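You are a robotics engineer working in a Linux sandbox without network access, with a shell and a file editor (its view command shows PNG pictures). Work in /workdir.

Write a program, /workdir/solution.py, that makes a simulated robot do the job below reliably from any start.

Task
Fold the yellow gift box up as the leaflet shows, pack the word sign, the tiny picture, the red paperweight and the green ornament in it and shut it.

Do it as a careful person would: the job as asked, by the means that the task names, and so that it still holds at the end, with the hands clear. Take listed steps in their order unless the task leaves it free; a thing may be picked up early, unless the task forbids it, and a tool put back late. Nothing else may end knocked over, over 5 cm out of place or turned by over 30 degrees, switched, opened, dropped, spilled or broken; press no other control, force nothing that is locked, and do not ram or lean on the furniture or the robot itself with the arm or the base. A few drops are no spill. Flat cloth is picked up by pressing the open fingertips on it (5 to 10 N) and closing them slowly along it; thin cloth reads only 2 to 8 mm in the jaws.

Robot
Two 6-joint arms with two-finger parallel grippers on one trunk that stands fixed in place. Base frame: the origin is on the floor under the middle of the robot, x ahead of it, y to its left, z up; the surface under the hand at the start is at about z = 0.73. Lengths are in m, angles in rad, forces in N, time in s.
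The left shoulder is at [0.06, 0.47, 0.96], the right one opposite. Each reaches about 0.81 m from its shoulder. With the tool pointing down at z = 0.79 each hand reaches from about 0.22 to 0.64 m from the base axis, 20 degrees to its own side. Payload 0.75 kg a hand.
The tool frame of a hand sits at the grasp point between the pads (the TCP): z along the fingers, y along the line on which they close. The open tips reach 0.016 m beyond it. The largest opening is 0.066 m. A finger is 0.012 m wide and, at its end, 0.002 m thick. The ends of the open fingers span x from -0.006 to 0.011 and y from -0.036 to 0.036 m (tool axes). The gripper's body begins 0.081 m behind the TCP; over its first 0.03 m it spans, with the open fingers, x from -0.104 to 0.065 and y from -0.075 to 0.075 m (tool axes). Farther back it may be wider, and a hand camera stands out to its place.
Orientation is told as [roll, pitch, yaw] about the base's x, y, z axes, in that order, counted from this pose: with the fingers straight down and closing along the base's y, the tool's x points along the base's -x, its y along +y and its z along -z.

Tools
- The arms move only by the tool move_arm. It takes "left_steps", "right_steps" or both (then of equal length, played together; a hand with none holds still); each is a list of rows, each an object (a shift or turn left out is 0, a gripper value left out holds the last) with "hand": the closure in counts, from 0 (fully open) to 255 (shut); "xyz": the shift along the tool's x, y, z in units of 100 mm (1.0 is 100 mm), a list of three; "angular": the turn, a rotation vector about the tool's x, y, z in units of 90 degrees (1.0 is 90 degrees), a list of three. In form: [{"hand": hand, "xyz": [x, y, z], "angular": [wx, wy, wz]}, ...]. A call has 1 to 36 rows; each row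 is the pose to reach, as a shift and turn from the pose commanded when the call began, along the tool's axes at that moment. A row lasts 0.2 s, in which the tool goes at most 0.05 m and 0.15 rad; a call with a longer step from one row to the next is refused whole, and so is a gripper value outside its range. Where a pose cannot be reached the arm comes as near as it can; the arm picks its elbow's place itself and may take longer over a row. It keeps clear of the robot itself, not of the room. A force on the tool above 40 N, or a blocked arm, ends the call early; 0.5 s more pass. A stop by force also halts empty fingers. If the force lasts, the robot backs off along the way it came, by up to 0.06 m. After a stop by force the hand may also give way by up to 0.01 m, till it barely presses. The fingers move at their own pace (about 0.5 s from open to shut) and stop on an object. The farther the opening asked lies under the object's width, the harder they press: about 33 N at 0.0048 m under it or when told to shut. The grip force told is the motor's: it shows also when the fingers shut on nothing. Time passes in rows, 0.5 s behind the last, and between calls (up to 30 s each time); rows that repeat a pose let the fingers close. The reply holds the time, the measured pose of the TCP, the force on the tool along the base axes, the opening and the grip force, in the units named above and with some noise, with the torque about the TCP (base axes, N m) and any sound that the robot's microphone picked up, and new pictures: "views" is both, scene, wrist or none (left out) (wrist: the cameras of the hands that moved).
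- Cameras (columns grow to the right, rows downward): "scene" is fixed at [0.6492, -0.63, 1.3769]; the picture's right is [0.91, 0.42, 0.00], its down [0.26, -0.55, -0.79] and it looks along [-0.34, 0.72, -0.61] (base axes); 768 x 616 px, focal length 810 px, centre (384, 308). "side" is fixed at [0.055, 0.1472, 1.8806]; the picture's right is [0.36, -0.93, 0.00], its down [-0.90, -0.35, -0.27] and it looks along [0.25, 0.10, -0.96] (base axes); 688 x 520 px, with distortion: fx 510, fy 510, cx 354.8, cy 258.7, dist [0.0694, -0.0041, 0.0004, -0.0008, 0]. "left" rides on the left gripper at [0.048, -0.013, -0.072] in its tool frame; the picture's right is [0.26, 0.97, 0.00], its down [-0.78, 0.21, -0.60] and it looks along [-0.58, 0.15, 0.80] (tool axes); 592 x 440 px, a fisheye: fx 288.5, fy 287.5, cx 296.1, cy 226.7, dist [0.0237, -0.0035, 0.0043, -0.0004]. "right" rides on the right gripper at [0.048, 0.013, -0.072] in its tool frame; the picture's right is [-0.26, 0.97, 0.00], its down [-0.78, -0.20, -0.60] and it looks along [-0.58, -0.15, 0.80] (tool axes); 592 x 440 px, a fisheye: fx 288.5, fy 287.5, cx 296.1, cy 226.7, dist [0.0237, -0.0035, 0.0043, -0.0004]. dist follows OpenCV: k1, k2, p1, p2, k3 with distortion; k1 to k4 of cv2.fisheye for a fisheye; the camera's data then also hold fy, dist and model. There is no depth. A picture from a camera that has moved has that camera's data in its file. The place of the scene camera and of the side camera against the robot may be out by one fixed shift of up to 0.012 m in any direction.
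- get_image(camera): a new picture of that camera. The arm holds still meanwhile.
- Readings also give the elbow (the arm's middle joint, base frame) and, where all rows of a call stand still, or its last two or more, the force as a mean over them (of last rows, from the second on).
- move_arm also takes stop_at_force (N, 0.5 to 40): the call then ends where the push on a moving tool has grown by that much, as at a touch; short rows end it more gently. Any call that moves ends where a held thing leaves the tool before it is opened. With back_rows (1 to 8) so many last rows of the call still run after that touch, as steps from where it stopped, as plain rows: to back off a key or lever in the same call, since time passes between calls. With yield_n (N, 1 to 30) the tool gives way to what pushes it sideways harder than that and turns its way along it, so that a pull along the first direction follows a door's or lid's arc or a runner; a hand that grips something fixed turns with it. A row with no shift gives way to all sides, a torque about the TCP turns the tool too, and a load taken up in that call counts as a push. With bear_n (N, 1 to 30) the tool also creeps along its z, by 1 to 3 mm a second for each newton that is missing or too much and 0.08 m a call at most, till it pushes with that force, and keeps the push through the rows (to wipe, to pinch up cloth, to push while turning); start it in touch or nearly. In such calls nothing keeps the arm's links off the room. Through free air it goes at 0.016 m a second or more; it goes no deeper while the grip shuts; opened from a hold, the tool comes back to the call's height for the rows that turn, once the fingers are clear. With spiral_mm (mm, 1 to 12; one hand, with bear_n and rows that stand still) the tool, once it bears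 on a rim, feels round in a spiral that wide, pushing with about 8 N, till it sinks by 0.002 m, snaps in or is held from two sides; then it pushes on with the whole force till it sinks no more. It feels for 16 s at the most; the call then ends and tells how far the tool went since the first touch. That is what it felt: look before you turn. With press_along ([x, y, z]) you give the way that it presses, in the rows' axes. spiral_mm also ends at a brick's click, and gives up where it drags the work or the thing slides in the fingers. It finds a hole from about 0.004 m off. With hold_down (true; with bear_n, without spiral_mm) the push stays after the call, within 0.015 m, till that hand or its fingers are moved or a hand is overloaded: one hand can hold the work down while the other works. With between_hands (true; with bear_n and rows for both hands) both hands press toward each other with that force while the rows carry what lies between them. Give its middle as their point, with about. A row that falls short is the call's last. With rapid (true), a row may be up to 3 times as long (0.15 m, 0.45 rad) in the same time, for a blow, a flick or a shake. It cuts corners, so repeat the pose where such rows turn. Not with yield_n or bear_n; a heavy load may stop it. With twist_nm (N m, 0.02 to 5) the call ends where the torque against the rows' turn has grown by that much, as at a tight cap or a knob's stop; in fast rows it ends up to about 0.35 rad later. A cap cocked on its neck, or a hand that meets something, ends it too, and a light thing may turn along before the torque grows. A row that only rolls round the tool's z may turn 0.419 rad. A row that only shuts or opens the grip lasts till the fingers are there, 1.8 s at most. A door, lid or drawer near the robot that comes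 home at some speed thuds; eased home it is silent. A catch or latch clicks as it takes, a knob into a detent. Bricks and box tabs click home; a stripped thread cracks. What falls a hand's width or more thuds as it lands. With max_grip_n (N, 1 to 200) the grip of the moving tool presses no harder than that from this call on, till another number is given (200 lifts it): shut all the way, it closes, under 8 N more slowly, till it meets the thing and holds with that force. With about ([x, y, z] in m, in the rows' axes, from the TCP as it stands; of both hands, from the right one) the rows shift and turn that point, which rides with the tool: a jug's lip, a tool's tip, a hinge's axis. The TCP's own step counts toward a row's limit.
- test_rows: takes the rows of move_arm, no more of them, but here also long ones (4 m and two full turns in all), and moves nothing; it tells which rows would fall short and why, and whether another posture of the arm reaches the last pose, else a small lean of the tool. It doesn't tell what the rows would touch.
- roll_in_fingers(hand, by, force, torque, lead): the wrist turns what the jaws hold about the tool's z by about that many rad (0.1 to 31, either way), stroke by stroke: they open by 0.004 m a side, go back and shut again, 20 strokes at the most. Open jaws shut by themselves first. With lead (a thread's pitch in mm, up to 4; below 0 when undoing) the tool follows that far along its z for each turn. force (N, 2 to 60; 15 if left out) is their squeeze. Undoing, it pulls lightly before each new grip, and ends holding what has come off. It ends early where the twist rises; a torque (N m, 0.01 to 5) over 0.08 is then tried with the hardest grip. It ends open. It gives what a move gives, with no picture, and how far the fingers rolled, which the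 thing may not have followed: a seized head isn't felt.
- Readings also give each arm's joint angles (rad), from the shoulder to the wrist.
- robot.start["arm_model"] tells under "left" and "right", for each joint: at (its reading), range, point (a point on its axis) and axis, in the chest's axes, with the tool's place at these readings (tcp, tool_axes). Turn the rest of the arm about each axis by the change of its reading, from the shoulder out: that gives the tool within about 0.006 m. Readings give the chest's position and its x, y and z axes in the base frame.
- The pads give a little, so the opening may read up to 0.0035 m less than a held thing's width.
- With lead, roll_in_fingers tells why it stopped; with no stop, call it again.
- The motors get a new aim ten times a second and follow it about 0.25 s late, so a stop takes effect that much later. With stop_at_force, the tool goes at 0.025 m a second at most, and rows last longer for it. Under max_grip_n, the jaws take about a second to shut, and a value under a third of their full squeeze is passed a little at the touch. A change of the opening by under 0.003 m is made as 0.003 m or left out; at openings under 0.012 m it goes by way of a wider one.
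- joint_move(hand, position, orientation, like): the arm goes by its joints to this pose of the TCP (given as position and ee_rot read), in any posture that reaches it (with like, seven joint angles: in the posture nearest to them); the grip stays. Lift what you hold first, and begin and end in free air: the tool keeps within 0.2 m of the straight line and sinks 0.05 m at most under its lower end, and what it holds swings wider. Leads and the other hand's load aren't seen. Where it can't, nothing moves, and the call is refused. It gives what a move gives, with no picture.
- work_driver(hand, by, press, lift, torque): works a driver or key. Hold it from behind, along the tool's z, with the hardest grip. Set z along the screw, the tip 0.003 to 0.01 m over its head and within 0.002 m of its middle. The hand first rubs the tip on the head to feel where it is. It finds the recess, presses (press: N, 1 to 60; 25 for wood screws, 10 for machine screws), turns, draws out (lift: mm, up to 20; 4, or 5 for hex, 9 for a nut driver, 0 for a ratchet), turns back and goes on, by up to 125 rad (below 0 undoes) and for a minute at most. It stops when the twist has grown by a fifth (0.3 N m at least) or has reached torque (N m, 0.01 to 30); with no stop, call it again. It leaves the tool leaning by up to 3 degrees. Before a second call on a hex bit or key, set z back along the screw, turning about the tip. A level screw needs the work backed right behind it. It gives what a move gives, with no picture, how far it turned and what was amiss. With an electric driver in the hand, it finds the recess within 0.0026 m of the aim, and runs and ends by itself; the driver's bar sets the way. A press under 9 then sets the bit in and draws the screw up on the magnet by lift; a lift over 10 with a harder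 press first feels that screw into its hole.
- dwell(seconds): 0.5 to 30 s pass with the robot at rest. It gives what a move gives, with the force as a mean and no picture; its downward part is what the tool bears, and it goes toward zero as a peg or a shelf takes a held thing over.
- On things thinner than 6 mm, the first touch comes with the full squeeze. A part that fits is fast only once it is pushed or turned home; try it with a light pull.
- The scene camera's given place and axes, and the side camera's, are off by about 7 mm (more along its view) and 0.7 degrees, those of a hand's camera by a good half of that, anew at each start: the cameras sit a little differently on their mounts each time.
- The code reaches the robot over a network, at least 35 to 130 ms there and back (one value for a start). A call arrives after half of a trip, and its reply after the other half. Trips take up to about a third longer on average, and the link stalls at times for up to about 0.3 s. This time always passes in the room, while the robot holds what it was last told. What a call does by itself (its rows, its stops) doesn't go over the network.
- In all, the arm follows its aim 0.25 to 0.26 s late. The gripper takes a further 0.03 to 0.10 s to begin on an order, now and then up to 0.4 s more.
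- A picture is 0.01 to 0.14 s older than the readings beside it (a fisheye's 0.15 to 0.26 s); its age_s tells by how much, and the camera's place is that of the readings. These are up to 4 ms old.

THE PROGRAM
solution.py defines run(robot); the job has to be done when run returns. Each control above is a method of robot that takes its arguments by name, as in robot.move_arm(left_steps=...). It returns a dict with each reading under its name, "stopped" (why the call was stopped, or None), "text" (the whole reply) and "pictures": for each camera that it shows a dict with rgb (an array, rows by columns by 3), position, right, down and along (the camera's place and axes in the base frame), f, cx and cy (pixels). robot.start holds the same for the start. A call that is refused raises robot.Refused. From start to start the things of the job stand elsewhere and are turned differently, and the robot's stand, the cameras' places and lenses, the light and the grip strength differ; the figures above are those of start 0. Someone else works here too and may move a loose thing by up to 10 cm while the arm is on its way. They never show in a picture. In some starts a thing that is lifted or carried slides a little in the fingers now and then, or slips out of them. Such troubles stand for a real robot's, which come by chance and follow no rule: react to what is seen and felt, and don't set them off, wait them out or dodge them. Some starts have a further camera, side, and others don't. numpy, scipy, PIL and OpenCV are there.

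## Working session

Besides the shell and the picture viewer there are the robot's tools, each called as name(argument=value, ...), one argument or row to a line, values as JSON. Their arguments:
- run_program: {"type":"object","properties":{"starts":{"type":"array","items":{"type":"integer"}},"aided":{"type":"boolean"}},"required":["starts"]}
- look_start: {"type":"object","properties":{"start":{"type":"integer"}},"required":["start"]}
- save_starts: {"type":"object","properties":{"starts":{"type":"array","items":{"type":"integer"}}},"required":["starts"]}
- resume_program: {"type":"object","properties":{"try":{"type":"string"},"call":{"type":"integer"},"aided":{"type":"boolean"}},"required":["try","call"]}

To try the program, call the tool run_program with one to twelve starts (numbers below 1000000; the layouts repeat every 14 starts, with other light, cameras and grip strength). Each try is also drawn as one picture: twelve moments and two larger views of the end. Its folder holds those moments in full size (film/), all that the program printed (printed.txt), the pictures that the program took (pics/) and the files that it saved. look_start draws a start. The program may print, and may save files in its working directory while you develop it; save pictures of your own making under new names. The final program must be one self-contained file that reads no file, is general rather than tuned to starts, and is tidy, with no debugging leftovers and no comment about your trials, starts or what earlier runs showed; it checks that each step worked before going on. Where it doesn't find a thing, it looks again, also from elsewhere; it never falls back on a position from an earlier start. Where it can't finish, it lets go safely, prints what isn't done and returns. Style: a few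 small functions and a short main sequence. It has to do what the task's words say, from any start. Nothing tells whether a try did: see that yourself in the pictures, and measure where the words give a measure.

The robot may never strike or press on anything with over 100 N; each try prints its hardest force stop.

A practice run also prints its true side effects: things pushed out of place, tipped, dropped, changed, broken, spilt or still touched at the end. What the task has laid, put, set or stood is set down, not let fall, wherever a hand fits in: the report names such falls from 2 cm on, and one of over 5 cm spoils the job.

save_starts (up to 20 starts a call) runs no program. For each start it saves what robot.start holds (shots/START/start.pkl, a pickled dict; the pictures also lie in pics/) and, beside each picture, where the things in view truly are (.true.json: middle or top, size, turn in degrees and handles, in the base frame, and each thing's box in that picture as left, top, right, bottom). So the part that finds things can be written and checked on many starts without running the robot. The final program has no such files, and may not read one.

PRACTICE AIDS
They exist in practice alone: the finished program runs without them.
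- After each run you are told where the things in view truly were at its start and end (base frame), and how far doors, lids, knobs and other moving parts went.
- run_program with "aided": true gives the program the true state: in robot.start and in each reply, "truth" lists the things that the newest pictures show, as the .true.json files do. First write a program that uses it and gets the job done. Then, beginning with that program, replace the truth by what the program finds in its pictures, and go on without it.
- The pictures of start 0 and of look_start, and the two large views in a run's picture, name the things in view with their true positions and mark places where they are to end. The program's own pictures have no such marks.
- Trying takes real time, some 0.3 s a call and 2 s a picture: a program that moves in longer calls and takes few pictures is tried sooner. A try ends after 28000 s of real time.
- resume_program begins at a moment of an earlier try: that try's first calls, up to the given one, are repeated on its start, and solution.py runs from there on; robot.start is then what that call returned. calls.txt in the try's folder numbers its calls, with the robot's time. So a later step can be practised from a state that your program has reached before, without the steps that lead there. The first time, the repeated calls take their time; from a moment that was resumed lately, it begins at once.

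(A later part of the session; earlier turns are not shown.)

```bash
cd /workdir; ls; wc -l src/*.py box.py; cat solution.py; cat dev2.py
```

```text
__pycache__
booktest.py
box.py
build.py
calls.py
core.py
dev.py
dev2.py
dry.py
ed.py
exp1.py
exp2.py
geo.py
item.py
lay.py
lg.py
lib.py
lifttest.py
mont.py
off.py
old
ops.py
ov.py
ov2.py
pack.py
pics
plot.py
rig.py
runs
scan.py
scan2.py
see.py
shots
sol_tuck.py
solution.py
src
start0
t10.py
t11.py
t12.py
t13.py
t14.py
t15.py
t16.py
t17.py
t17b.py
t18.py
t19.py
t20.py
t21.py
t5.py
t6.py
t7.py
t8.py
t9.py
tables.pkl
tr.sh
track.py
   131 src/p1.py
   236 src/p2.py
   132 src/p3.py
   269 src/p4.py
    81 src/p5.py
   320 src/p6.py
   212 src/p7.py
   340 src/p8.py
    65 src/p9.py
  1786 box.py
  3572 total
import sys; sys.path.insert(0,'/workdir')
from dev2 import *
from t21 import ANG
def main(job):
    job.survey(); real=job.box
    for name in GIFTS: B.find_gift(job, name, Place(*job.table.board.mean(0)[:2]))
    name='word sign'
    for k in range(4):
        job.box=Box(*STATIONS['pack'],ANG); r=plan_pack(job,name); job.box=real
        t=job.D.truth[name]; job.say(t['centre'],t['yaw'],t['tilt'],r[0] and (r[0].name,(job.gifts[name].T[:3,:3].T@r[1][:3,2]).round(2)))
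        if r[0]: break
        B.draw_nearer(job,name); B.find_gift(job,name,job.gifts[name])
    if r[0]:
        arm,take=r[:2]; job.fly(arm, moved(take, Z * 65), 48, rest=2)
        job.go(arm, moved(take, Z * 20), moved(take, Z * 5), step=10)
        job.go(arm, take, step=3)
        job.go(arm, take, grip=0, rest=3, free=False); job.go(arm,moved(take,Z*45)); job.snap(arm); t=job.D.truth[name]; job.say('lifted',t['centre'],t['yaw'],t['tilt'],arm.opening)
def run(robot): drive(robot,main)
"""Development wrapper: logs estimates against the truth, saves state for resuming."""
import pickle, copy, traceback, time, sys, os
import box as B
from box import *
np.set_printoptions(precision=3,suppress=True,linewidth=200)
TRUE={'front':'front wall','top':'wall top','inner':'inner wall','back':'back wall','lid':'lid','tuck':'lid flap','left wing':'left lid wing','right wing':'right lid wing'}
def short(n): return {'lid':'LID','tuck':'TK','front':'FW','back':'BW','top':'WT','inner':'IW'}.get(n) or ''.join(w[0] for w in n.split()).upper()
class Dev(Job):
    def __init__(s,robot,run=None):
        super().__init__(robot); s.D=D=type('D',(),{})(); D.log=[]; D.truth={}; D.pics=[]; D.n=0; D.time=robot.start['time']; D.out=open('log.txt','w'); D.tr=open('trace.txt','w'); D.reply=robot.start; D.t0=time.time(); D.peek=True; D.spent=[0,0]
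        if run:
            L=pickle.load(open('/workdir/runs/%s/log.pkl'%run,'rb')); t=robot.start['time']
            k=max(i for i in range(len(L)) if abs(L[i]['time']-t)<=min(abs(l['time']-t) for l in L)+1e-6); D.log=L[:k+1]
            s.__dict__.update(pickle.loads(L[k]['state'])); s.table,s.around=[l for l in D.log if l.get('table')][-1]['table']; D.truth=L[k]['truth']; D.n=L[k]['n']; s.say('restored',k,L[k]['time'],t,L[k].get('tag'))
        else: s.note(robot.start)
    def say(s,*a): print(*a,file=s.D.out,flush=True); print(*a,file=s.D.tr,flush=True)
    def state(s): return pickle.dumps({k:v for k,v in s.__dict__.items() if k not in('robot','D','table','around')})
    def note(s,r):
        D=s.D; D.time=r.get('time',D.time)
        for t in r.get('truth',[]): D.truth[t['name'].replace('yellow gift box ','')]=t
    def mark(s,tag,quiet=False):
        D=s.D; D.log.append(dict(time=D.time,n=D.n,state=s.state(),truth=dict(D.truth),tag=tag,table=(s.table,s.around) if s.table and not any(l.get('table') and l['table'][0] is s.table for l in D.log) else None))
        if not quiet: s.say('== %s: call %d, %.0f s, real %.0f (moves %.0f pics %.0f)'%(tag,D.n,D.time,time.time()-D.t0,*D.spent))
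    def call(s,control,**kw):
        D=s.D; t=time.time(); r=super().call(control,**kw); D.spent[control=='get_image']+=time.time()-t; D.n+=1; s.note(r)
        if control=='get_image':
            for cam,p in r['pictures'].items(): D.pics.append(dict(n=D.n,cam=cam,picture={**p,'rgb':cv2.imencode('.png',p['rgb'])[1]},state=s.state(),truth=dict(D.truth)))
        else:
            D.reply=r; extra=[l for l in r['text'].split('\n') if not l.strip().startswith(('left_','right_','time','chest','left joints','right joints','stops so far','hardest press'))]
            if 1:
                for a in s.arms:
                    if a.name+'_steps' in kw:
                        R=s.box.T[:3,:3].T; f=[s.box.local(a.point((0,k*a.opening/2,16))).round(1) for k in (1,-1)]
                        print('%d %s r%d'%(D.n,a.name[0],len(kw[a.name+'_steps'])),*f[:1+(a.opening>1)],'F',(R@r[a.name+'_wrist_force']).round(),'o %.1f g %.1f'%(a.opening,r[a.name+'_grasp_force']),'miss',(R@(a.pose[:3,3]-a.chain(a.goal+a.offset)[0][:3,3])*1000).round(1),file=D.tr,flush=True)
            if extra: s.say('   >> call %d'%D.n,' | '.join(extra)[:200])
        return r
    def play(s,orders,**kw):
        N=max(map(len,orders.values())); m=1e9
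        for i in list(range(0,N,3))+[N-1]:
            H=[np.vstack(a.hull((orders[a][min(i,len(orders[a])-1)]-a.load-a.sag if a in orders else a.q)+a.offset)) for a in s.arms]; m=min(m,distance(cloud(H[0]),H[1]))
        if m<10: s.say('   !! hands within %.0f mm at call %d'%(m,s.D.n))
        return super().play(orders,**kw)
    def true(s,n):
        t=s.D.truth.get(TRUE.get(n,n)) or s.D.truth.get(n+' wall'); return t['now'] if t and 'now' in t else np.nan
    def angles(s,names=NAMES[1:]): return ' '.join('%s%.0f'%(short(n),s.true(n)) for n in names if abs(s.true(n))>.5)
    def info(s):
        t=s.D.truth.get('yellow gift box'); return '(%.3f %.3f %.1f tilt %s)'%(*t['centre'][:2],t['yaw'],t['tilt']) if t else ''
    def peek(s,tag=''):
        if s.D.peek and s.D.truth: s.call('get_image',camera='scene'); s.say('  ',tag,s.angles(),s.info(),'open %.1f %.1f'%(s.left.opening,s.right.opening))
    def wait(s,seconds):
        super().wait(seconds)
        if seconds>10 or getattr(s.D,'peek_all',0): s.peek('held')
    def survey(s):
        super().survey(); s.say('survey',round(s.box.x,3),round(s.box.y,3),round(s.box.yaw,1),s.info(),len(s.table.board)); s.mark('survey')
    def observe(s,expected={},*a,**k):
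        n=len(s.D.pics); super().observe(expected,*a,**k); b=s.box
        s.say('  seen %.3f %.3f %.1f'%(b.x,b.y,b.yaw),s.info(),' '.join('%s %.0f/%.0f'%(short(k),b.angles[k],s.true(k)) for k in NAMES[1:] if k in expected or abs(b.angles[k]-s.true(k))>7),'views %d cert %.2f'%(len(s.D.pics)-n,B.last_cert),'call %d'%s.D.n); s.mark('seen',True)
    def save(s): pickle.dump(s.D.log,open('log.pkl','wb')); pickle.dump(s.D.pics,open('pics.pkl','wb'))
def traced(g,name,show=lambda r,a:''):
    f=getattr(B,name)
    def w(*a,**k):
        r=f(*a,**k); t=show(r,a)
        if t is not None: g.say('  %s'%name,t)
        return r
    setattr(B,name,w)
def stepped(g,name):
    f=getattr(B,name)
    def w(job,*a):
        g.mark('%s %s'%(name,a[0] if a and isinstance(a[0],str) else ''))
        try: return f(job,*a)
        except Trouble as t: g.say('  TROUBLE',t,[(x.name,x.lineno) for x in traceback.extract_tb(t.__traceback__)[1:4]]); raise
    setattr(B,name,w)
def brief(c):
    if isinstance(c,np.ndarray): return str(c[:,2].round(1))+'x%+.0f'%c[2,0] if c.shape==(3,3) else ''
    if isinstance(c,tuple): return ','.join(map(brief,c))
    if isinstance(c,Flap): return 'y%.0f'%c.crease[1]
    return str(c) if isinstance(c,(int,float)) else ''
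def tell(p,box):
    if not p.arm: return 'none'
    h=p.hold; return '%.0f %s %s hold %s %s'%(p.worth,p.arm.name,brief(p.choice),box.local(apply(h.pose,h.finger/1000))[:2].round(),(box.T[:3,:3].T@h.pose[:3,2]).round(1))
def instrument(g):
    import importlib
    cert=B.certainty
    def c(*a): B.last_cert=cert(*a); return B.last_cert
    B.certainty=c; B.print=lambda *a:(g.say('  PRINT',*a),print(*a))
    traced(g,'settle',lambda r,a:tell(r,g.box))
    def gift(r,a):
        p=g.gifts[a[1]]; t=g.D.truth.get(a[1]); l=g.box.local(p.point((0,0,0)))
        return '%s %.2f f%d err(%.0f %.0f) in box (%.0f %.0f %.0f) call %d'%(a[1],p.score,p.floor,(p.x-t['centre'][0])*1e3,(p.y-t['centre'][1])*1e3,l[0],l[1],p.yaw-g.box.yaw,g.D.n) if t else a[1]
    traced(g,'find_gift',gift)
    for n in ('swivel','prise_side','mash_wing','move_gift','draw_nearer','fold_side','fold_ear','fold_front','stand_front','latch_front','carry','raise_lid','turn_flap','mash_flap','pack_gift','shut_lid','swing_lid','tuck_in'):
        if hasattr(B,n): stepped(g,n)
def drive(robot,main,run=None):
    import importlib; keep=dict(B.__dict__)
    g=Dev(robot,run); instrument(g)
    try: main(g); g.mark('end')
    except Exception as e: g.say('FAILED',repr(e),[(f.name,f.lineno) for f in traceback.extract_tb(e.__traceback__)]); print('FAILED',repr(e))
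    finally: g.save(); B.__dict__.update(keep)
class Stub:
    Refused=KeyError
    def __init__(s,n): s.start=pickle.load(open('/workdir/shots/%d/start.pkl'%n,'rb'))
class Dry(Job):
    """Follows orders perfectly, to check plans offline."""
    def __init__(s,n):
        super().__init__(Stub(1)); s.box,s.table=pickle.load(open('/workdir/tables.pkl','rb'))[n]; s.around=s.table.tall+s.table.low; s.calls=0; s.heard='click'; s.near=60
        for a in s.arms: a.q=a.goal=a.joints(pose([0.3,-0.3*a.side,0.98],DOWN))
    def play(s,orders,**kw):
        N=max(map(len,orders.values()))
        for i in list(range(0,N,3))+[N-1]:
            H=[np.vstack(a.hull((orders[a][min(i,len(orders[a])-1)]-a.load-a.sag if a in orders else a.q)+a.offset)) for a in s.arms]; m=distance(cloud(H[0]),H[1]); s.near=min(s.near,m)
            if m<10: print('   !! hands %.0f'%m,[f.name for f in traceback.extract_stack()[-5:-1]])
        for a in orders: a.force=0; a.q=a.goal; a.opening=a.grip or getattr(s,'held',0)
        s.calls+=1
    def clamp(s,arm,T,opening=46): s.descend(arm,T,opening,slanting=True); s.go(arm,T,grip=0); arm.opening=3
    def wait(s,t): s.held=0
    def snap(s,arm): pass
    def observe(s,expected={}):
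        free=[a for a in s.arms if not s.hold or a is not s.hold.arm]; spot=np.mean([PANELS[name].outline.mean(0) for name in expected or ['base']], 0) / 2
        for arm,way in zip(free*2,LOOKS[:2]):
            try: s.look(arm,s.box.point((*spot,20)),*way)
            except Trouble as t: print('   look:',t)
            if len(free)>1: s.park(arm)
        s.box=s.box.bent(expected)
```

```bash
cd /workdir; cat src/p1.py src/p2.py src/p3.py
```

```text
"""Folds the gift box as its leaflet shows, packs the four gifts in it and shuts it.

Poses are 4x4 matrices in the base frame, in m. Points on the box, the gifts and the fingers are in mm,
and crease angles in degrees. The box's frame lies under the middle of its base, with y towards the lid.
"""
import re
from collections import namedtuple
from contextlib import suppress
from itertools import product

import cv2
import numpy as np
from numpy.linalg import inv, norm
from scipy.ndimage import distance_transform_edt, gaussian_filter, gaussian_filter1d, map_coordinates, maximum_filter1d
from scipy.spatial import cKDTree
from scipy.spatial.transform import Rotation

X, Y, Z = np.eye(3)
TABLE = 0.73


class Trouble(Exception):
    """Something did not go as planned."""


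# ---------------------------------------------------------------- geometry

def sin(degrees):
    return np.sin(np.radians(degrees))


def cos(degrees):
    return np.cos(np.radians(degrees))


def unit(v):
    return np.asarray(v, float) / norm(v)


def turn(axis, degrees):
    """The rotation about a unit axis."""
    K = np.array([[0, -axis[2], axis[1]], [axis[2], 0, -axis[0]], [-axis[1], axis[0], 0]])
    return np.eye(3) + sin(degrees) * K + (1 - cos(degrees)) * K @ K


def rotvec(R):
    return Rotation.from_matrix(R).as_rotvec()


def pose(position, axes=np.eye(3)):
    T = np.eye(4)
    T[:3, :3], T[:3, 3] = axes, position
    return T


def twist(six):
    return pose(six[:3], Rotation.from_rotvec(six[3:]).as_matrix())


def apply(T, points):
    return np.asarray(points) @ T[:3, :3].T + T[:3, 3]


def moved(T, mm):
    return pose(np.asarray(mm) / 1000) @ T


def backed(T, mm):
    """The tool's pose drawn back along its fingers."""
    return moved(T, -T[:3, 2] * mm)


def blend(A, B, share):
    step = Rotation.from_rotvec(share * rotvec(A[:3, :3].T @ B[:3, :3])).as_matrix()
    return pose(A[:3, 3] * (1 - share) + B[:3, 3] * share, A[:3, :3] @ step)


def gap(A, B):
    """The distance (m) and the angle (rad) between two poses."""
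    return norm(A[:3, 3] - B[:3, 3]), norm(rotvec(A[:3, :3].T @ B[:3, :3]))


def aim(fingers, back):
    """Tool axes with the fingers along one direction and the hand's bulky side towards another."""
    z = unit(fingers)
    x = -unit(back - (back @ z) * z)
    return np.array([x, np.cross(z, x), z]).T


def lean(way, tilt, back=None):
    """Tool axes with the fingers tilted from straight down towards a level direction."""
    return aim(unit(way) * sin(tilt) - Z * cos(tilt), way if back is None else back)


def block(*spans, step=12):
    """Points on the faces of a cuboid."""
    axes = [np.linspace(low, high, int((high - low) / step) + 2) for low, high in spans]
    points = np.stack(np.meshgrid(*axes), -1).reshape(-1, 3)
    return points[((points == points.min(0)) | (points == points.max(0))).any(1)]


def cloud(*parts):
    return cKDTree(np.vstack([np.zeros(3), *parts]))


def distance(things, points):
    """How near (mm, 60 at the most) the points come to a cloud."""
    return min(things.query(points, distance_upper_bound=0.06)[0].min(), 0.06) * 1000


class Frame:
    """A frame that lies on the table."""

    def __init__(self, x, y, yaw):
        self.x, self.y, self.yaw = x, y, yaw
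        self.T = pose([x, y, TABLE], turn(Z, yaw))

    def point(self, mm):
        return apply(self.T, np.asarray(mm) / 1000)

    def way(self, v):
        return self.T[:3, :3] @ v

    def local(self, points):
        return apply(inv(self.T), points) * 1000

    def tool(self, mm, axes, finger):
        """The tool's pose, with these axes, that puts a point of the fingers at a point of the frame."""
        return self.T @ pose((np.asarray(mm) - axes @ finger) / 1000, axes)


# ---------------------------------------------------------------- the arms

HANDS = {'left': -1, 'right': 1}
DOWN = np.diag([-1.0, 1, -1])
OPEN = 66
TIP = np.array([0, 0, 16.0])
LIMITS = np.array([[-3.04, 3.04], [-1.8, 1.22], [0.45, 3.1], [-3.04, 3.04], [0.03, 2.19], [-3.04, 3.04]])
STIFFNESS = np.array([70, 280, 330, 32, 130, 30.0])  # N m per rad
# How far the joints stay behind their orders (rad), as a constant and per m of reach.
SAG = np.array([[0, 22, -13, 0, 8, 0], [0, -60, 35, 0, -20, 0]]) / 1000
DEADBAND = np.array([[1.4, 3.5, 7.5, 3.7, 3.2, 1.5], [0, 23, 0, 0, 0, 0]]) / 1000
# The robot's own shelf lies behind this x and below this z.
SHELF = 0.175, 0.85
FINGER = np.array([(x * (6 + 21 * min(t, 1)), y, 16 - 64 * t) for t in np.arange(0, 1.45, 0.12)
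                   for x in (-1, 0, 1) for y in (4 * min(t, 1), 2 + 26 * min(t, 1))])
PALM = np.vstack([block((-22, 18), (-77, 77), (-100, -75)), block((-40, 22), (-32, 32), (-230, -100), step=16),
                  block((-120, -40), (-23, 23), (-140, -96), step=16), block((18, 65), (-22, 22), (-95, -70), step=16)])
FOREARM = np.array([(cos(a), sin(a)) for a in range(0, 360, 45)]) * 0.03


def wrapped(angle):
    return (angle + np.pi) % (2 * np.pi) - np.pi


def toe(axes, across=0.0):
    """The lowest point of the shut fingertips, or of the one whose inner face is that far from the middle."""
    return np.array([-6 * np.clip(axes[2, 0] * 20, -1, 1), across or -2 * np.clip(axes[2, 1] * 5, -1, 1), 16])


def fingertip(axes, way, opening):
    """The tip of the finger that lies towards a direction."""
    return np.array([0, opening / 2 * np.sign(axes[:, 1] @ way), 16])


class Arm:
    """One arm: its shape, its errors, where it is, and what it must be told to get somewhere."""

    def __init__(self, name, reply):
        self.name, self.side = name, HANDS[name]
        self.shoulder = np.array([0.06, -0.47 * self.side, 0.96])
        self.offset, self.mount = np.zeros((2, 6))  # errors of the joints' readings and of the camera's place
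        self.bias, self.sag, self.heading, self.load = np.zeros((4, 6))
        self.read(reply)
        self.command, self.goal, self.grip, self.astray = self.reading, self.q, OPEN, False

    def read(self, reply):
        name = self.name
        self.reading = pose(reply[name + '_position'], Rotation.from_euler('xyz', reply[name + '_ee_rot']).as_matrix() @ DOWN)
        self.opening, self.force = reply[name + '_opening'] * 1000, norm(reply[name + '_wrist_force'])
        self.q = np.delete(reply[name + '_joint angles'], 2)
        try:
            finer = self.joints(self.reading, self.q)
        except Trouble:
            return
        if np.abs(finer - self.q).max() < 0.01:
            self.q = finer

    def chain(self, q):
        """The tool's pose at these joint angles, a point on each joint's axis, and the axes."""
        place, R, points, axes = self.shoulder, np.eye(3), [], []
        roll = Z * self.side
        for axis, angle, link in zip((roll, Y, Y, roll, Y, roll), np.degrees(q), (0 * Z, X * 0.06 + Z * 0.3, Z * 0.3, 0 * Z, 0 * Z, Z * 0.2)):
            points.append(place)
            axes.append(R @ axis)
            R = R @ turn(axis, angle)
            place = place + R @ link
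        return pose(place, R), np.array(points), np.array(axes)

    def joints(self, T, near=None):
        """The joint angles that give a pose."""
        wrist = T[:3, 3] - 0.2 * T[:3, 2] - self.shoulder
        far, upper, bend = norm(wrist), np.hypot(0.06, 0.3), np.arctan2(0.06, 0.3)
        if far > upper + 0.299:
            raise Trouble('the %s hand does not reach' % self.name)
        swing = np.arctan2(wrist[1], wrist[0])
        lift = np.arctan2(norm(wrist[:2]), wrist[2]) - np.arccos((upper ** 2 + far ** 2 - 0.09) / (2 * upper * far)) - bend
        elbow = np.pi - np.arccos((upper ** 2 + 0.09 - far ** 2) / (0.6 * upper)) + bend
        M = (turn(Z, np.degrees(swing)) @ turn(Y, np.degrees(lift + elbow))).T @ T[:3, :3]
        first, pitch, last = np.arctan2(M[1, 2], M[0, 2]), np.arccos(np.clip(M[2, 2], -1, 1)), np.arctan2(M[2, 1], -M[2, 0])
        postures = [np.array([self.side * swing, lift, elbow, self.side * wrapped(first + flip), pitch * np.cos(flip),
                              self.side * wrapped(last + flip)]) for flip in (0, np.pi)]
        return postures[0] if near is None else min(postures, key=lambda q: np.abs(wrapped(q - near)).sum())

    @property
    def pose(self):
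        return self.chain(self.q + self.offset)[0]

    def point(self, finger):
        return apply(self.pose, np.asarray(finger) / 1000)

    def hull(self, q=None, opening=None):
        """Points on both fingers, the palm and the forearm; as they stand now, unless told otherwise."""
        T, points, axes = self.chain(self.q + self.offset if q is None else q)
        finger = FINGER + Y * (self.opening if opening is None else opening) / 2
        forearm = np.linspace(points[2], points[3], 14)[:, None] + FOREARM @ [axes[2], np.cross(axes[2], axes[3])]
        return [apply(T, part / 1000) for part in (finger, finger * (1, -1, 1), PALM)] + [forearm.reshape(-1, 3)]

    def sweep(self, poses, opening):
        """The arm's hulls at the poses, and the room (mm) left to its limits, the table and the shelf."""
        try:
            Q = np.array([self.joints(T) for T in poses])
        except Trouble:
            return None, -np.inf
        slack = min((Q - LIMITS[:, 0]).min(), (LIMITS[:, 1] - Q).min(), 1.5 - np.abs(np.diff(Q, axis=0)).max(initial=0))
        if slack < 0:
            return None, -np.inf
        hulls = np.array([np.vstack(self.hull(q, opening)) for q in Q])
        shelf = np.maximum(hulls[..., 0] - SHELF[0], hulls[..., 2] - SHELF[1]).min()
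        return hulls, min(slack * 150, shelf * 1000, (hulls[:, 2 * len(FINGER):, 2].min() - TABLE) * 1000)

    def orders(self, poses, forces=None, finger=TIP):
        """Joint orders that take the true tool through the poses while a point of the fingers exerts the forces."""
        q, before, orders = self.q if forces is None else self.goal, self.load, []
        for i, T in enumerate(poses):
            last, q = q, self.joints(T, q + self.offset) - self.offset
            _, points, axes = self.chain(q)
            if forces is None:
                self.load = before * max(0, 1 - (i + 1) / min(3, len(poses)))
            else:
                self.load = np.cross(axes, apply(T, finger / 1000) - points) @ forces[i] / STIFFNESS
            reach = np.array([1, norm((points[4] - points[0])[:2])])
            self.heading = np.clip(self.heading + (q - last) / 0.0012, -1, 1)
            self.sag = reach @ SAG + self.bias
            orders.append(q + self.load + self.sag + self.heading * (reach @ DEADBAND))
        self.goal = q
        return orders

    def row(self, T):
        step = inv(self.command) @ T
        return dict(hand=int(round(255 * (1 - self.grip / OPEN))), xyz=(step[:3, 3] * 10).tolist(),
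                    angular=(rotvec(step[:3, :3]) / (np.pi / 2)).tolist())


class Rig:
    """Moves both arms."""

    def __init__(self, robot):
        self.robot, self.heard, self.slipped = robot, '', False
        self.left, self.right = self.arms = [Arm(name, robot.start) for name in HANDS]

    def other(self, arm):
        return self.right if arm is self.left else self.left

    def call(self, control, **arguments):
        try:
            reply = getattr(self.robot, control)(**arguments)
        except self.robot.Refused as refusal:
            raise Trouble('a move was refused: %s' % refusal)
        self.heard += ' '.join(re.findall('heard: .*', reply['text']))
        if control != 'get_image':
            for arm in self.arms:
                arm.read(reply)
        return reply

    def play(self, orders, **options):
        """Sends joint orders, {arm: [q, ...]}, as rows."""
        rows, last = [], {arm: arm.command for arm in orders}
        for i in range(max(map(len, orders.values()))):
            new = {arm: arm.chain(Q[min(i, len(Q) - 1)])[0] for arm, Q in orders.items()}
            count = int(max(max(np.divide(gap(last[arm], new[arm]), (0.048, 0.145))) for arm in orders)) + 1
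            rows += [{arm: blend(last[arm], new[arm], (k + 1) / count) for arm in orders} for k in range(count)]
            last = new
        while rows:
            sent, rows = rows[:36], rows[36:]
            reply = self.call('move_arm', **{arm.name + '_steps': [arm.row(row[arm]) for row in sent] for arm in orders}, **options)
            for arm in orders:
                arm.command = sent[-1][arm]
            rows = self.unplayed(reply, sent) + rows

    def unplayed(self, reply, sent):
        """The rows that are to be sent again because a call ended early."""
        if 'out of reach' in reply['text']:
            for arm in sent[0]:
                arm.command, arm.load, arm.astray = arm.chain(arm.q + arm.sag)[0], np.zeros(6), True
            raise Trouble('a hand fell short')
        if not reply['stopped']:
            return []
        for arm in self.arms:
            if arm in sent[0]:
                arm.command, arm.load = arm.reading, np.zeros(6)
            else:
                arm.astray = True
        if 'left the tool' not in reply['stopped']:
            raise Trouble('a hand was stopped by force')
        self.slipped = True
        rest = sent[int(re.search(r'row (\d+)', reply['stopped']).group(1)) - 1:]
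        return [{arm: blend(arm.command, T, share) for arm, T in rest[0].items()} for share in (0.33, 0.67)] + rest

    def go(self, arm, *poses, step=15, grip=None, rest=1, free=True, **options):
        """Moves along straight lines, step mm to a row. Where the hand ends free, the miss corrects later orders."""
        path = [arm.pose]
        for T in poses:
            last = path[-1]
            count = max(1, int(np.ceil(max(np.divide(gap(last, T), (step / 1000, min(0.1, step * 0.008)))) - 1e-6)))
            path += [blend(last, T, (i + 1) / count) for i in range(count)]
        if step > 6:
            path[-1:] = [blend(*path[-2:], share) for share in (0.6, 0.9, 1)]
        if grip is not None:
            arm.grip = min(grip, OPEN)
        start, Q = arm.q, arm.orders(path[1:])
        self.play({arm: Q + Q[-1:] * rest}, **options)
        if free and rest:
            arm.bias = arm.bias + np.clip(arm.goal - arm.q, -0.007, 0.007) * np.where(np.abs(arm.q - start) > 0.004, 0.45, 0.15)

    def bear(self, arm, poses, forces, finger=TIP, **options):
        """Moves a row to a pose, with the forces."""
        Q = arm.orders(poses, forces, finger)
        self.play({arm: Q + Q[-1:]}, **options)

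    def regain(self, arm):
        """Gives an arm whose command is in doubt a known one again."""
        arm.astray = False
        self.call('joint_move', hand=arm.name, position=arm.command[:3, 3].tolist(), like=np.insert(arm.q, 2, 0).tolist(),
                  orientation=Rotation.from_matrix(arm.command[:3, :3] @ DOWN).as_euler('xyz').tolist())

    def wait(self, seconds):
        self.call('dwell', seconds=seconds)


class Strut:
    """A hand that keeps its place along one direction by pushing as hard as that takes."""

    def __init__(self, arm, finger, way):
        self.arm, self.finger, self.way, self.force, self.target = arm, finger, way, 0.0, None

    def orders(self, T, extra=0):
        self.target = apply(T, self.finger / 1000)
        return self.arm.orders([T] * 3, [self.way * self.force + extra] * 3, self.finger)

    def learn(self):
        _, points, axes = self.arm.chain(self.arm.q)
        place = self.arm.point(self.finger)
        give = ((np.cross(axes, place - points) @ self.way) ** 2 / STIFFNESS).sum()
        self.force = np.clip(self.force + 0.8 * ((self.target - place) @ self.way) / give, 0, 14)


# ---------------------------------------------------------------- the box

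CARD = 3.0
Panel = namedtuple('Panel', 'parent crease way outline')


def make_panels():
    """The flat blank: each panel's parent, a point of its crease, the way it extends from there, and its outline."""
    middle = {
        'base': (None, (0, 0), Y, [(85.5, -70.6), (85.5, 70.6)]),
        'front': ('base', (0, -70.6), -Y, [(85.5, -70.6), (85.5, -109.5)]),
        'top': ('front', (0, -109.5), -Y, [(82.5, -109.5), (82.3, -116.4)]),
        'inner': ('top', (0, -116.4), -Y, [(82.3, -116.4), (81.3, -154.9), (65.5, -154.9), (63, -157.4), (31.5, -157.4), (29, -154.9)]),
        'back': ('base', (0, 70.6), Y, [(85.5, 70.6), (85.5, 109.7)]),
        'lid': ('back', (0, 109.7), Y, [(81.2, 109.7), (81.2, 241)]),
        'tuck': ('lid', (0, 241), Y, [(76.2, 241), (65.3, 273)])}
    paired = {
        'side': ('base', (85.5, 0), X, [(85.5, -67.2), (125, -67.2), (125, 67.2), (85.5, 67.2)]),
        'front ear': ('%s side', (0, -67.2), -Y, [(88.5, -67.2), (88.5, -117.9), (113.6, -117.9), (123, -97), (123, -67.2)]),
        'back ear': ('%s side', (0, 67.2), Y, [(88.5, 67.2), (88.5, 114.4), (113.2, 114.4), (123, 94), (123, 67.2)]),
        'wing': ('lid', (81.2, 0), X, [(81.2, 115), (90.8, 118.5), (100.1, 128.2), (107.1, 139.4), (112.5, 151.5), (112.5, 223.4), (81.2, 235.7)])}
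    panels = {name: Panel(parent, np.array([*crease, CARD / 2]), way, np.array(half + [(-x, y) for x, y in half[::-1]]))
              for name, (parent, crease, way, half) in middle.items()}
    for (hand, s), (name, (parent, crease, way, outline)) in product(HANDS.items(), paired.items()):
        panels[hand + ' ' + name] = Panel(parent.replace('%s', hand), np.array([*crease, CARD / 2]) * (s, 1, 1), way * (s, 1, 1),
                                          np.array(outline) * (s, 1))
    return panels


PANELS = make_panels()
NAMES = list(PANELS)
SIDES = 'right side', 'left side'


def make_edges():
    """Points on all edges of both faces: their panel, place, direction, way into the panel, and crease (-1 on a cut edge)."""
    rows = []
    for name, panel in PANELS.items():
        spin = np.sign(cv2.contourArea(np.float32(panel.outline), True))
        for a, b in zip(panel.outline, np.roll(panel.outline, -1, 0)):
            along = np.r_[unit(b - a), 0]
            for p in np.linspace(a, b, 2 * int(np.ceil(norm(b - a) / 4)) + 1)[1::2]:
                joined = [other for other in NAMES if other != name
                          and cv2.pointPolygonTest(np.float32(PANELS[other].outline), tuple(p), True) > -0.2]
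                crease = NAMES.index(name if joined[0] == panel.parent else joined[0]) if joined else -1
                rows += [(NAMES.index(name), (*p, z), along, spin * np.cross(Z, along), crease) for z in (0, CARD)]
    return [np.array(column) for column in zip(*rows)]


OWNER, FLAT, ALONG, INWARD, CREASE = make_edges()
STENCILS = [cv2.erode(cv2.fillPoly(np.zeros((600, 600), np.uint8), [np.int32((panel.outline + 300) * 8 + 0.5)], 1, shift=3),
                      np.ones((2, 2), np.uint8)) for panel in PANELS.values()]


def folded(angles):
    """Where each panel is (mm, box frame) at these crease angles."""
    places = {'base': np.eye(4)}
    for name in NAMES[1:]:
        parent, crease, way, _ = PANELS[name]
        R = turn(np.cross(way, Z), angles.get(name, 0))
        places[name] = places[parent] @ pose(crease - R @ crease, R)
    return places


def side_of(name):
    return HANDS.get(name.split()[0], 0)


class Box(Frame):
    """Where the box lies and how far each of its creases is folded."""

    def __init__(self, x, y, yaw, angles):
        super().__init__(x, y, yaw)
        self.angles = {**dict.fromkeys(NAMES, 0), **angles}

    def bent(self, angles):
        return Box(self.x, self.y, self.yaw, {**self.angles, **angles})

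    def at(self, x, y, yaw):
        return Box(x, y, yaw, self.angles)

    def edges(self, shift=0.0):
        """The edge points, shifted along their edges, and which of them show as edges."""
        places = np.array(list(folded(self.angles).values()))[OWNER]
        bend = np.array([self.angles[name] for name in NAMES] + [0])[CREASE]
        flat = FLAT + shift * ALONG + INWARD * (FLAT[:, 2] / 2 * np.tan(np.radians(np.clip(bend, 0, 120)) / 2))[:, None]
        return self.point(np.einsum('nij,nj->ni', places[:, :3, :3], flat) + places[:, :3, 3]), (CREASE < 0) | (bend > 25)

    def faces(self):
        """The outlines of both faces of each panel."""
        return [self.point(apply(M, np.insert(panel.outline, 2, z, 1)))
                for M, panel in zip(folded(self.angles).values(), PANELS.values()) for z in (0, CARD)]

    def standing(self, spared=()):
        """Points on what stands up from the table, leaving out the spared panels."""
        points = self.edges()[0]
        return points[(points[:, 2] > TABLE + 0.012) & ~np.isin(OWNER, [NAMES.index(name) for name in spared])]

    def in_sight(self, eye, points):
        """Which of the points no panel hides from the eye."""
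        seen = np.ones(len(points), bool)
        for M, stencil in zip(folded(self.angles).values(), STENCILS):
            start, ends = apply(inv(M), self.local(points)), apply(inv(M), self.local(eye))
            t = (CARD / 2 - start[:, 2]) / (ends[2] - start[:, 2] + 1e-9)
            u, v = np.clip((start + t[:, None] * (ends - start))[:, :2] + 300.5, 0, 599).astype(int).T
            seen &= ~((t > 0) & (t < 1) & (stencil[v, u] > 0))
        return seen

    def tipped(self, y, degrees):
        """The move that tips the box about its line at y, so that the other end rises."""
        T = self.T @ pose(Y * y / 1000)
        return T @ pose(0, turn(X, -np.sign(y) * degrees)) @ inv(T)


class Flap:
    """A flap whose parent lies on the table, seen at one place along its crease."""

    def __init__(self, name, along):
        panel = PANELS[name]
        self.inward, self.along = -panel.way, np.abs(np.cross(Z, panel.way))
        self.crease = panel.crease + self.along * along
        self.length = ((panel.outline - panel.crease[:2]) @ panel.way[:2]).max()

    def out(self, angle):
        """The way from the crease to the free edge."""
        return Z * sin(angle) - self.inward * cos(angle)

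    def under(self, angle, radius):
        """A point of the face that lay on the table."""
        return self.crease + self.out(angle) * radius - self.out(angle + 90) * CARD / 2
```

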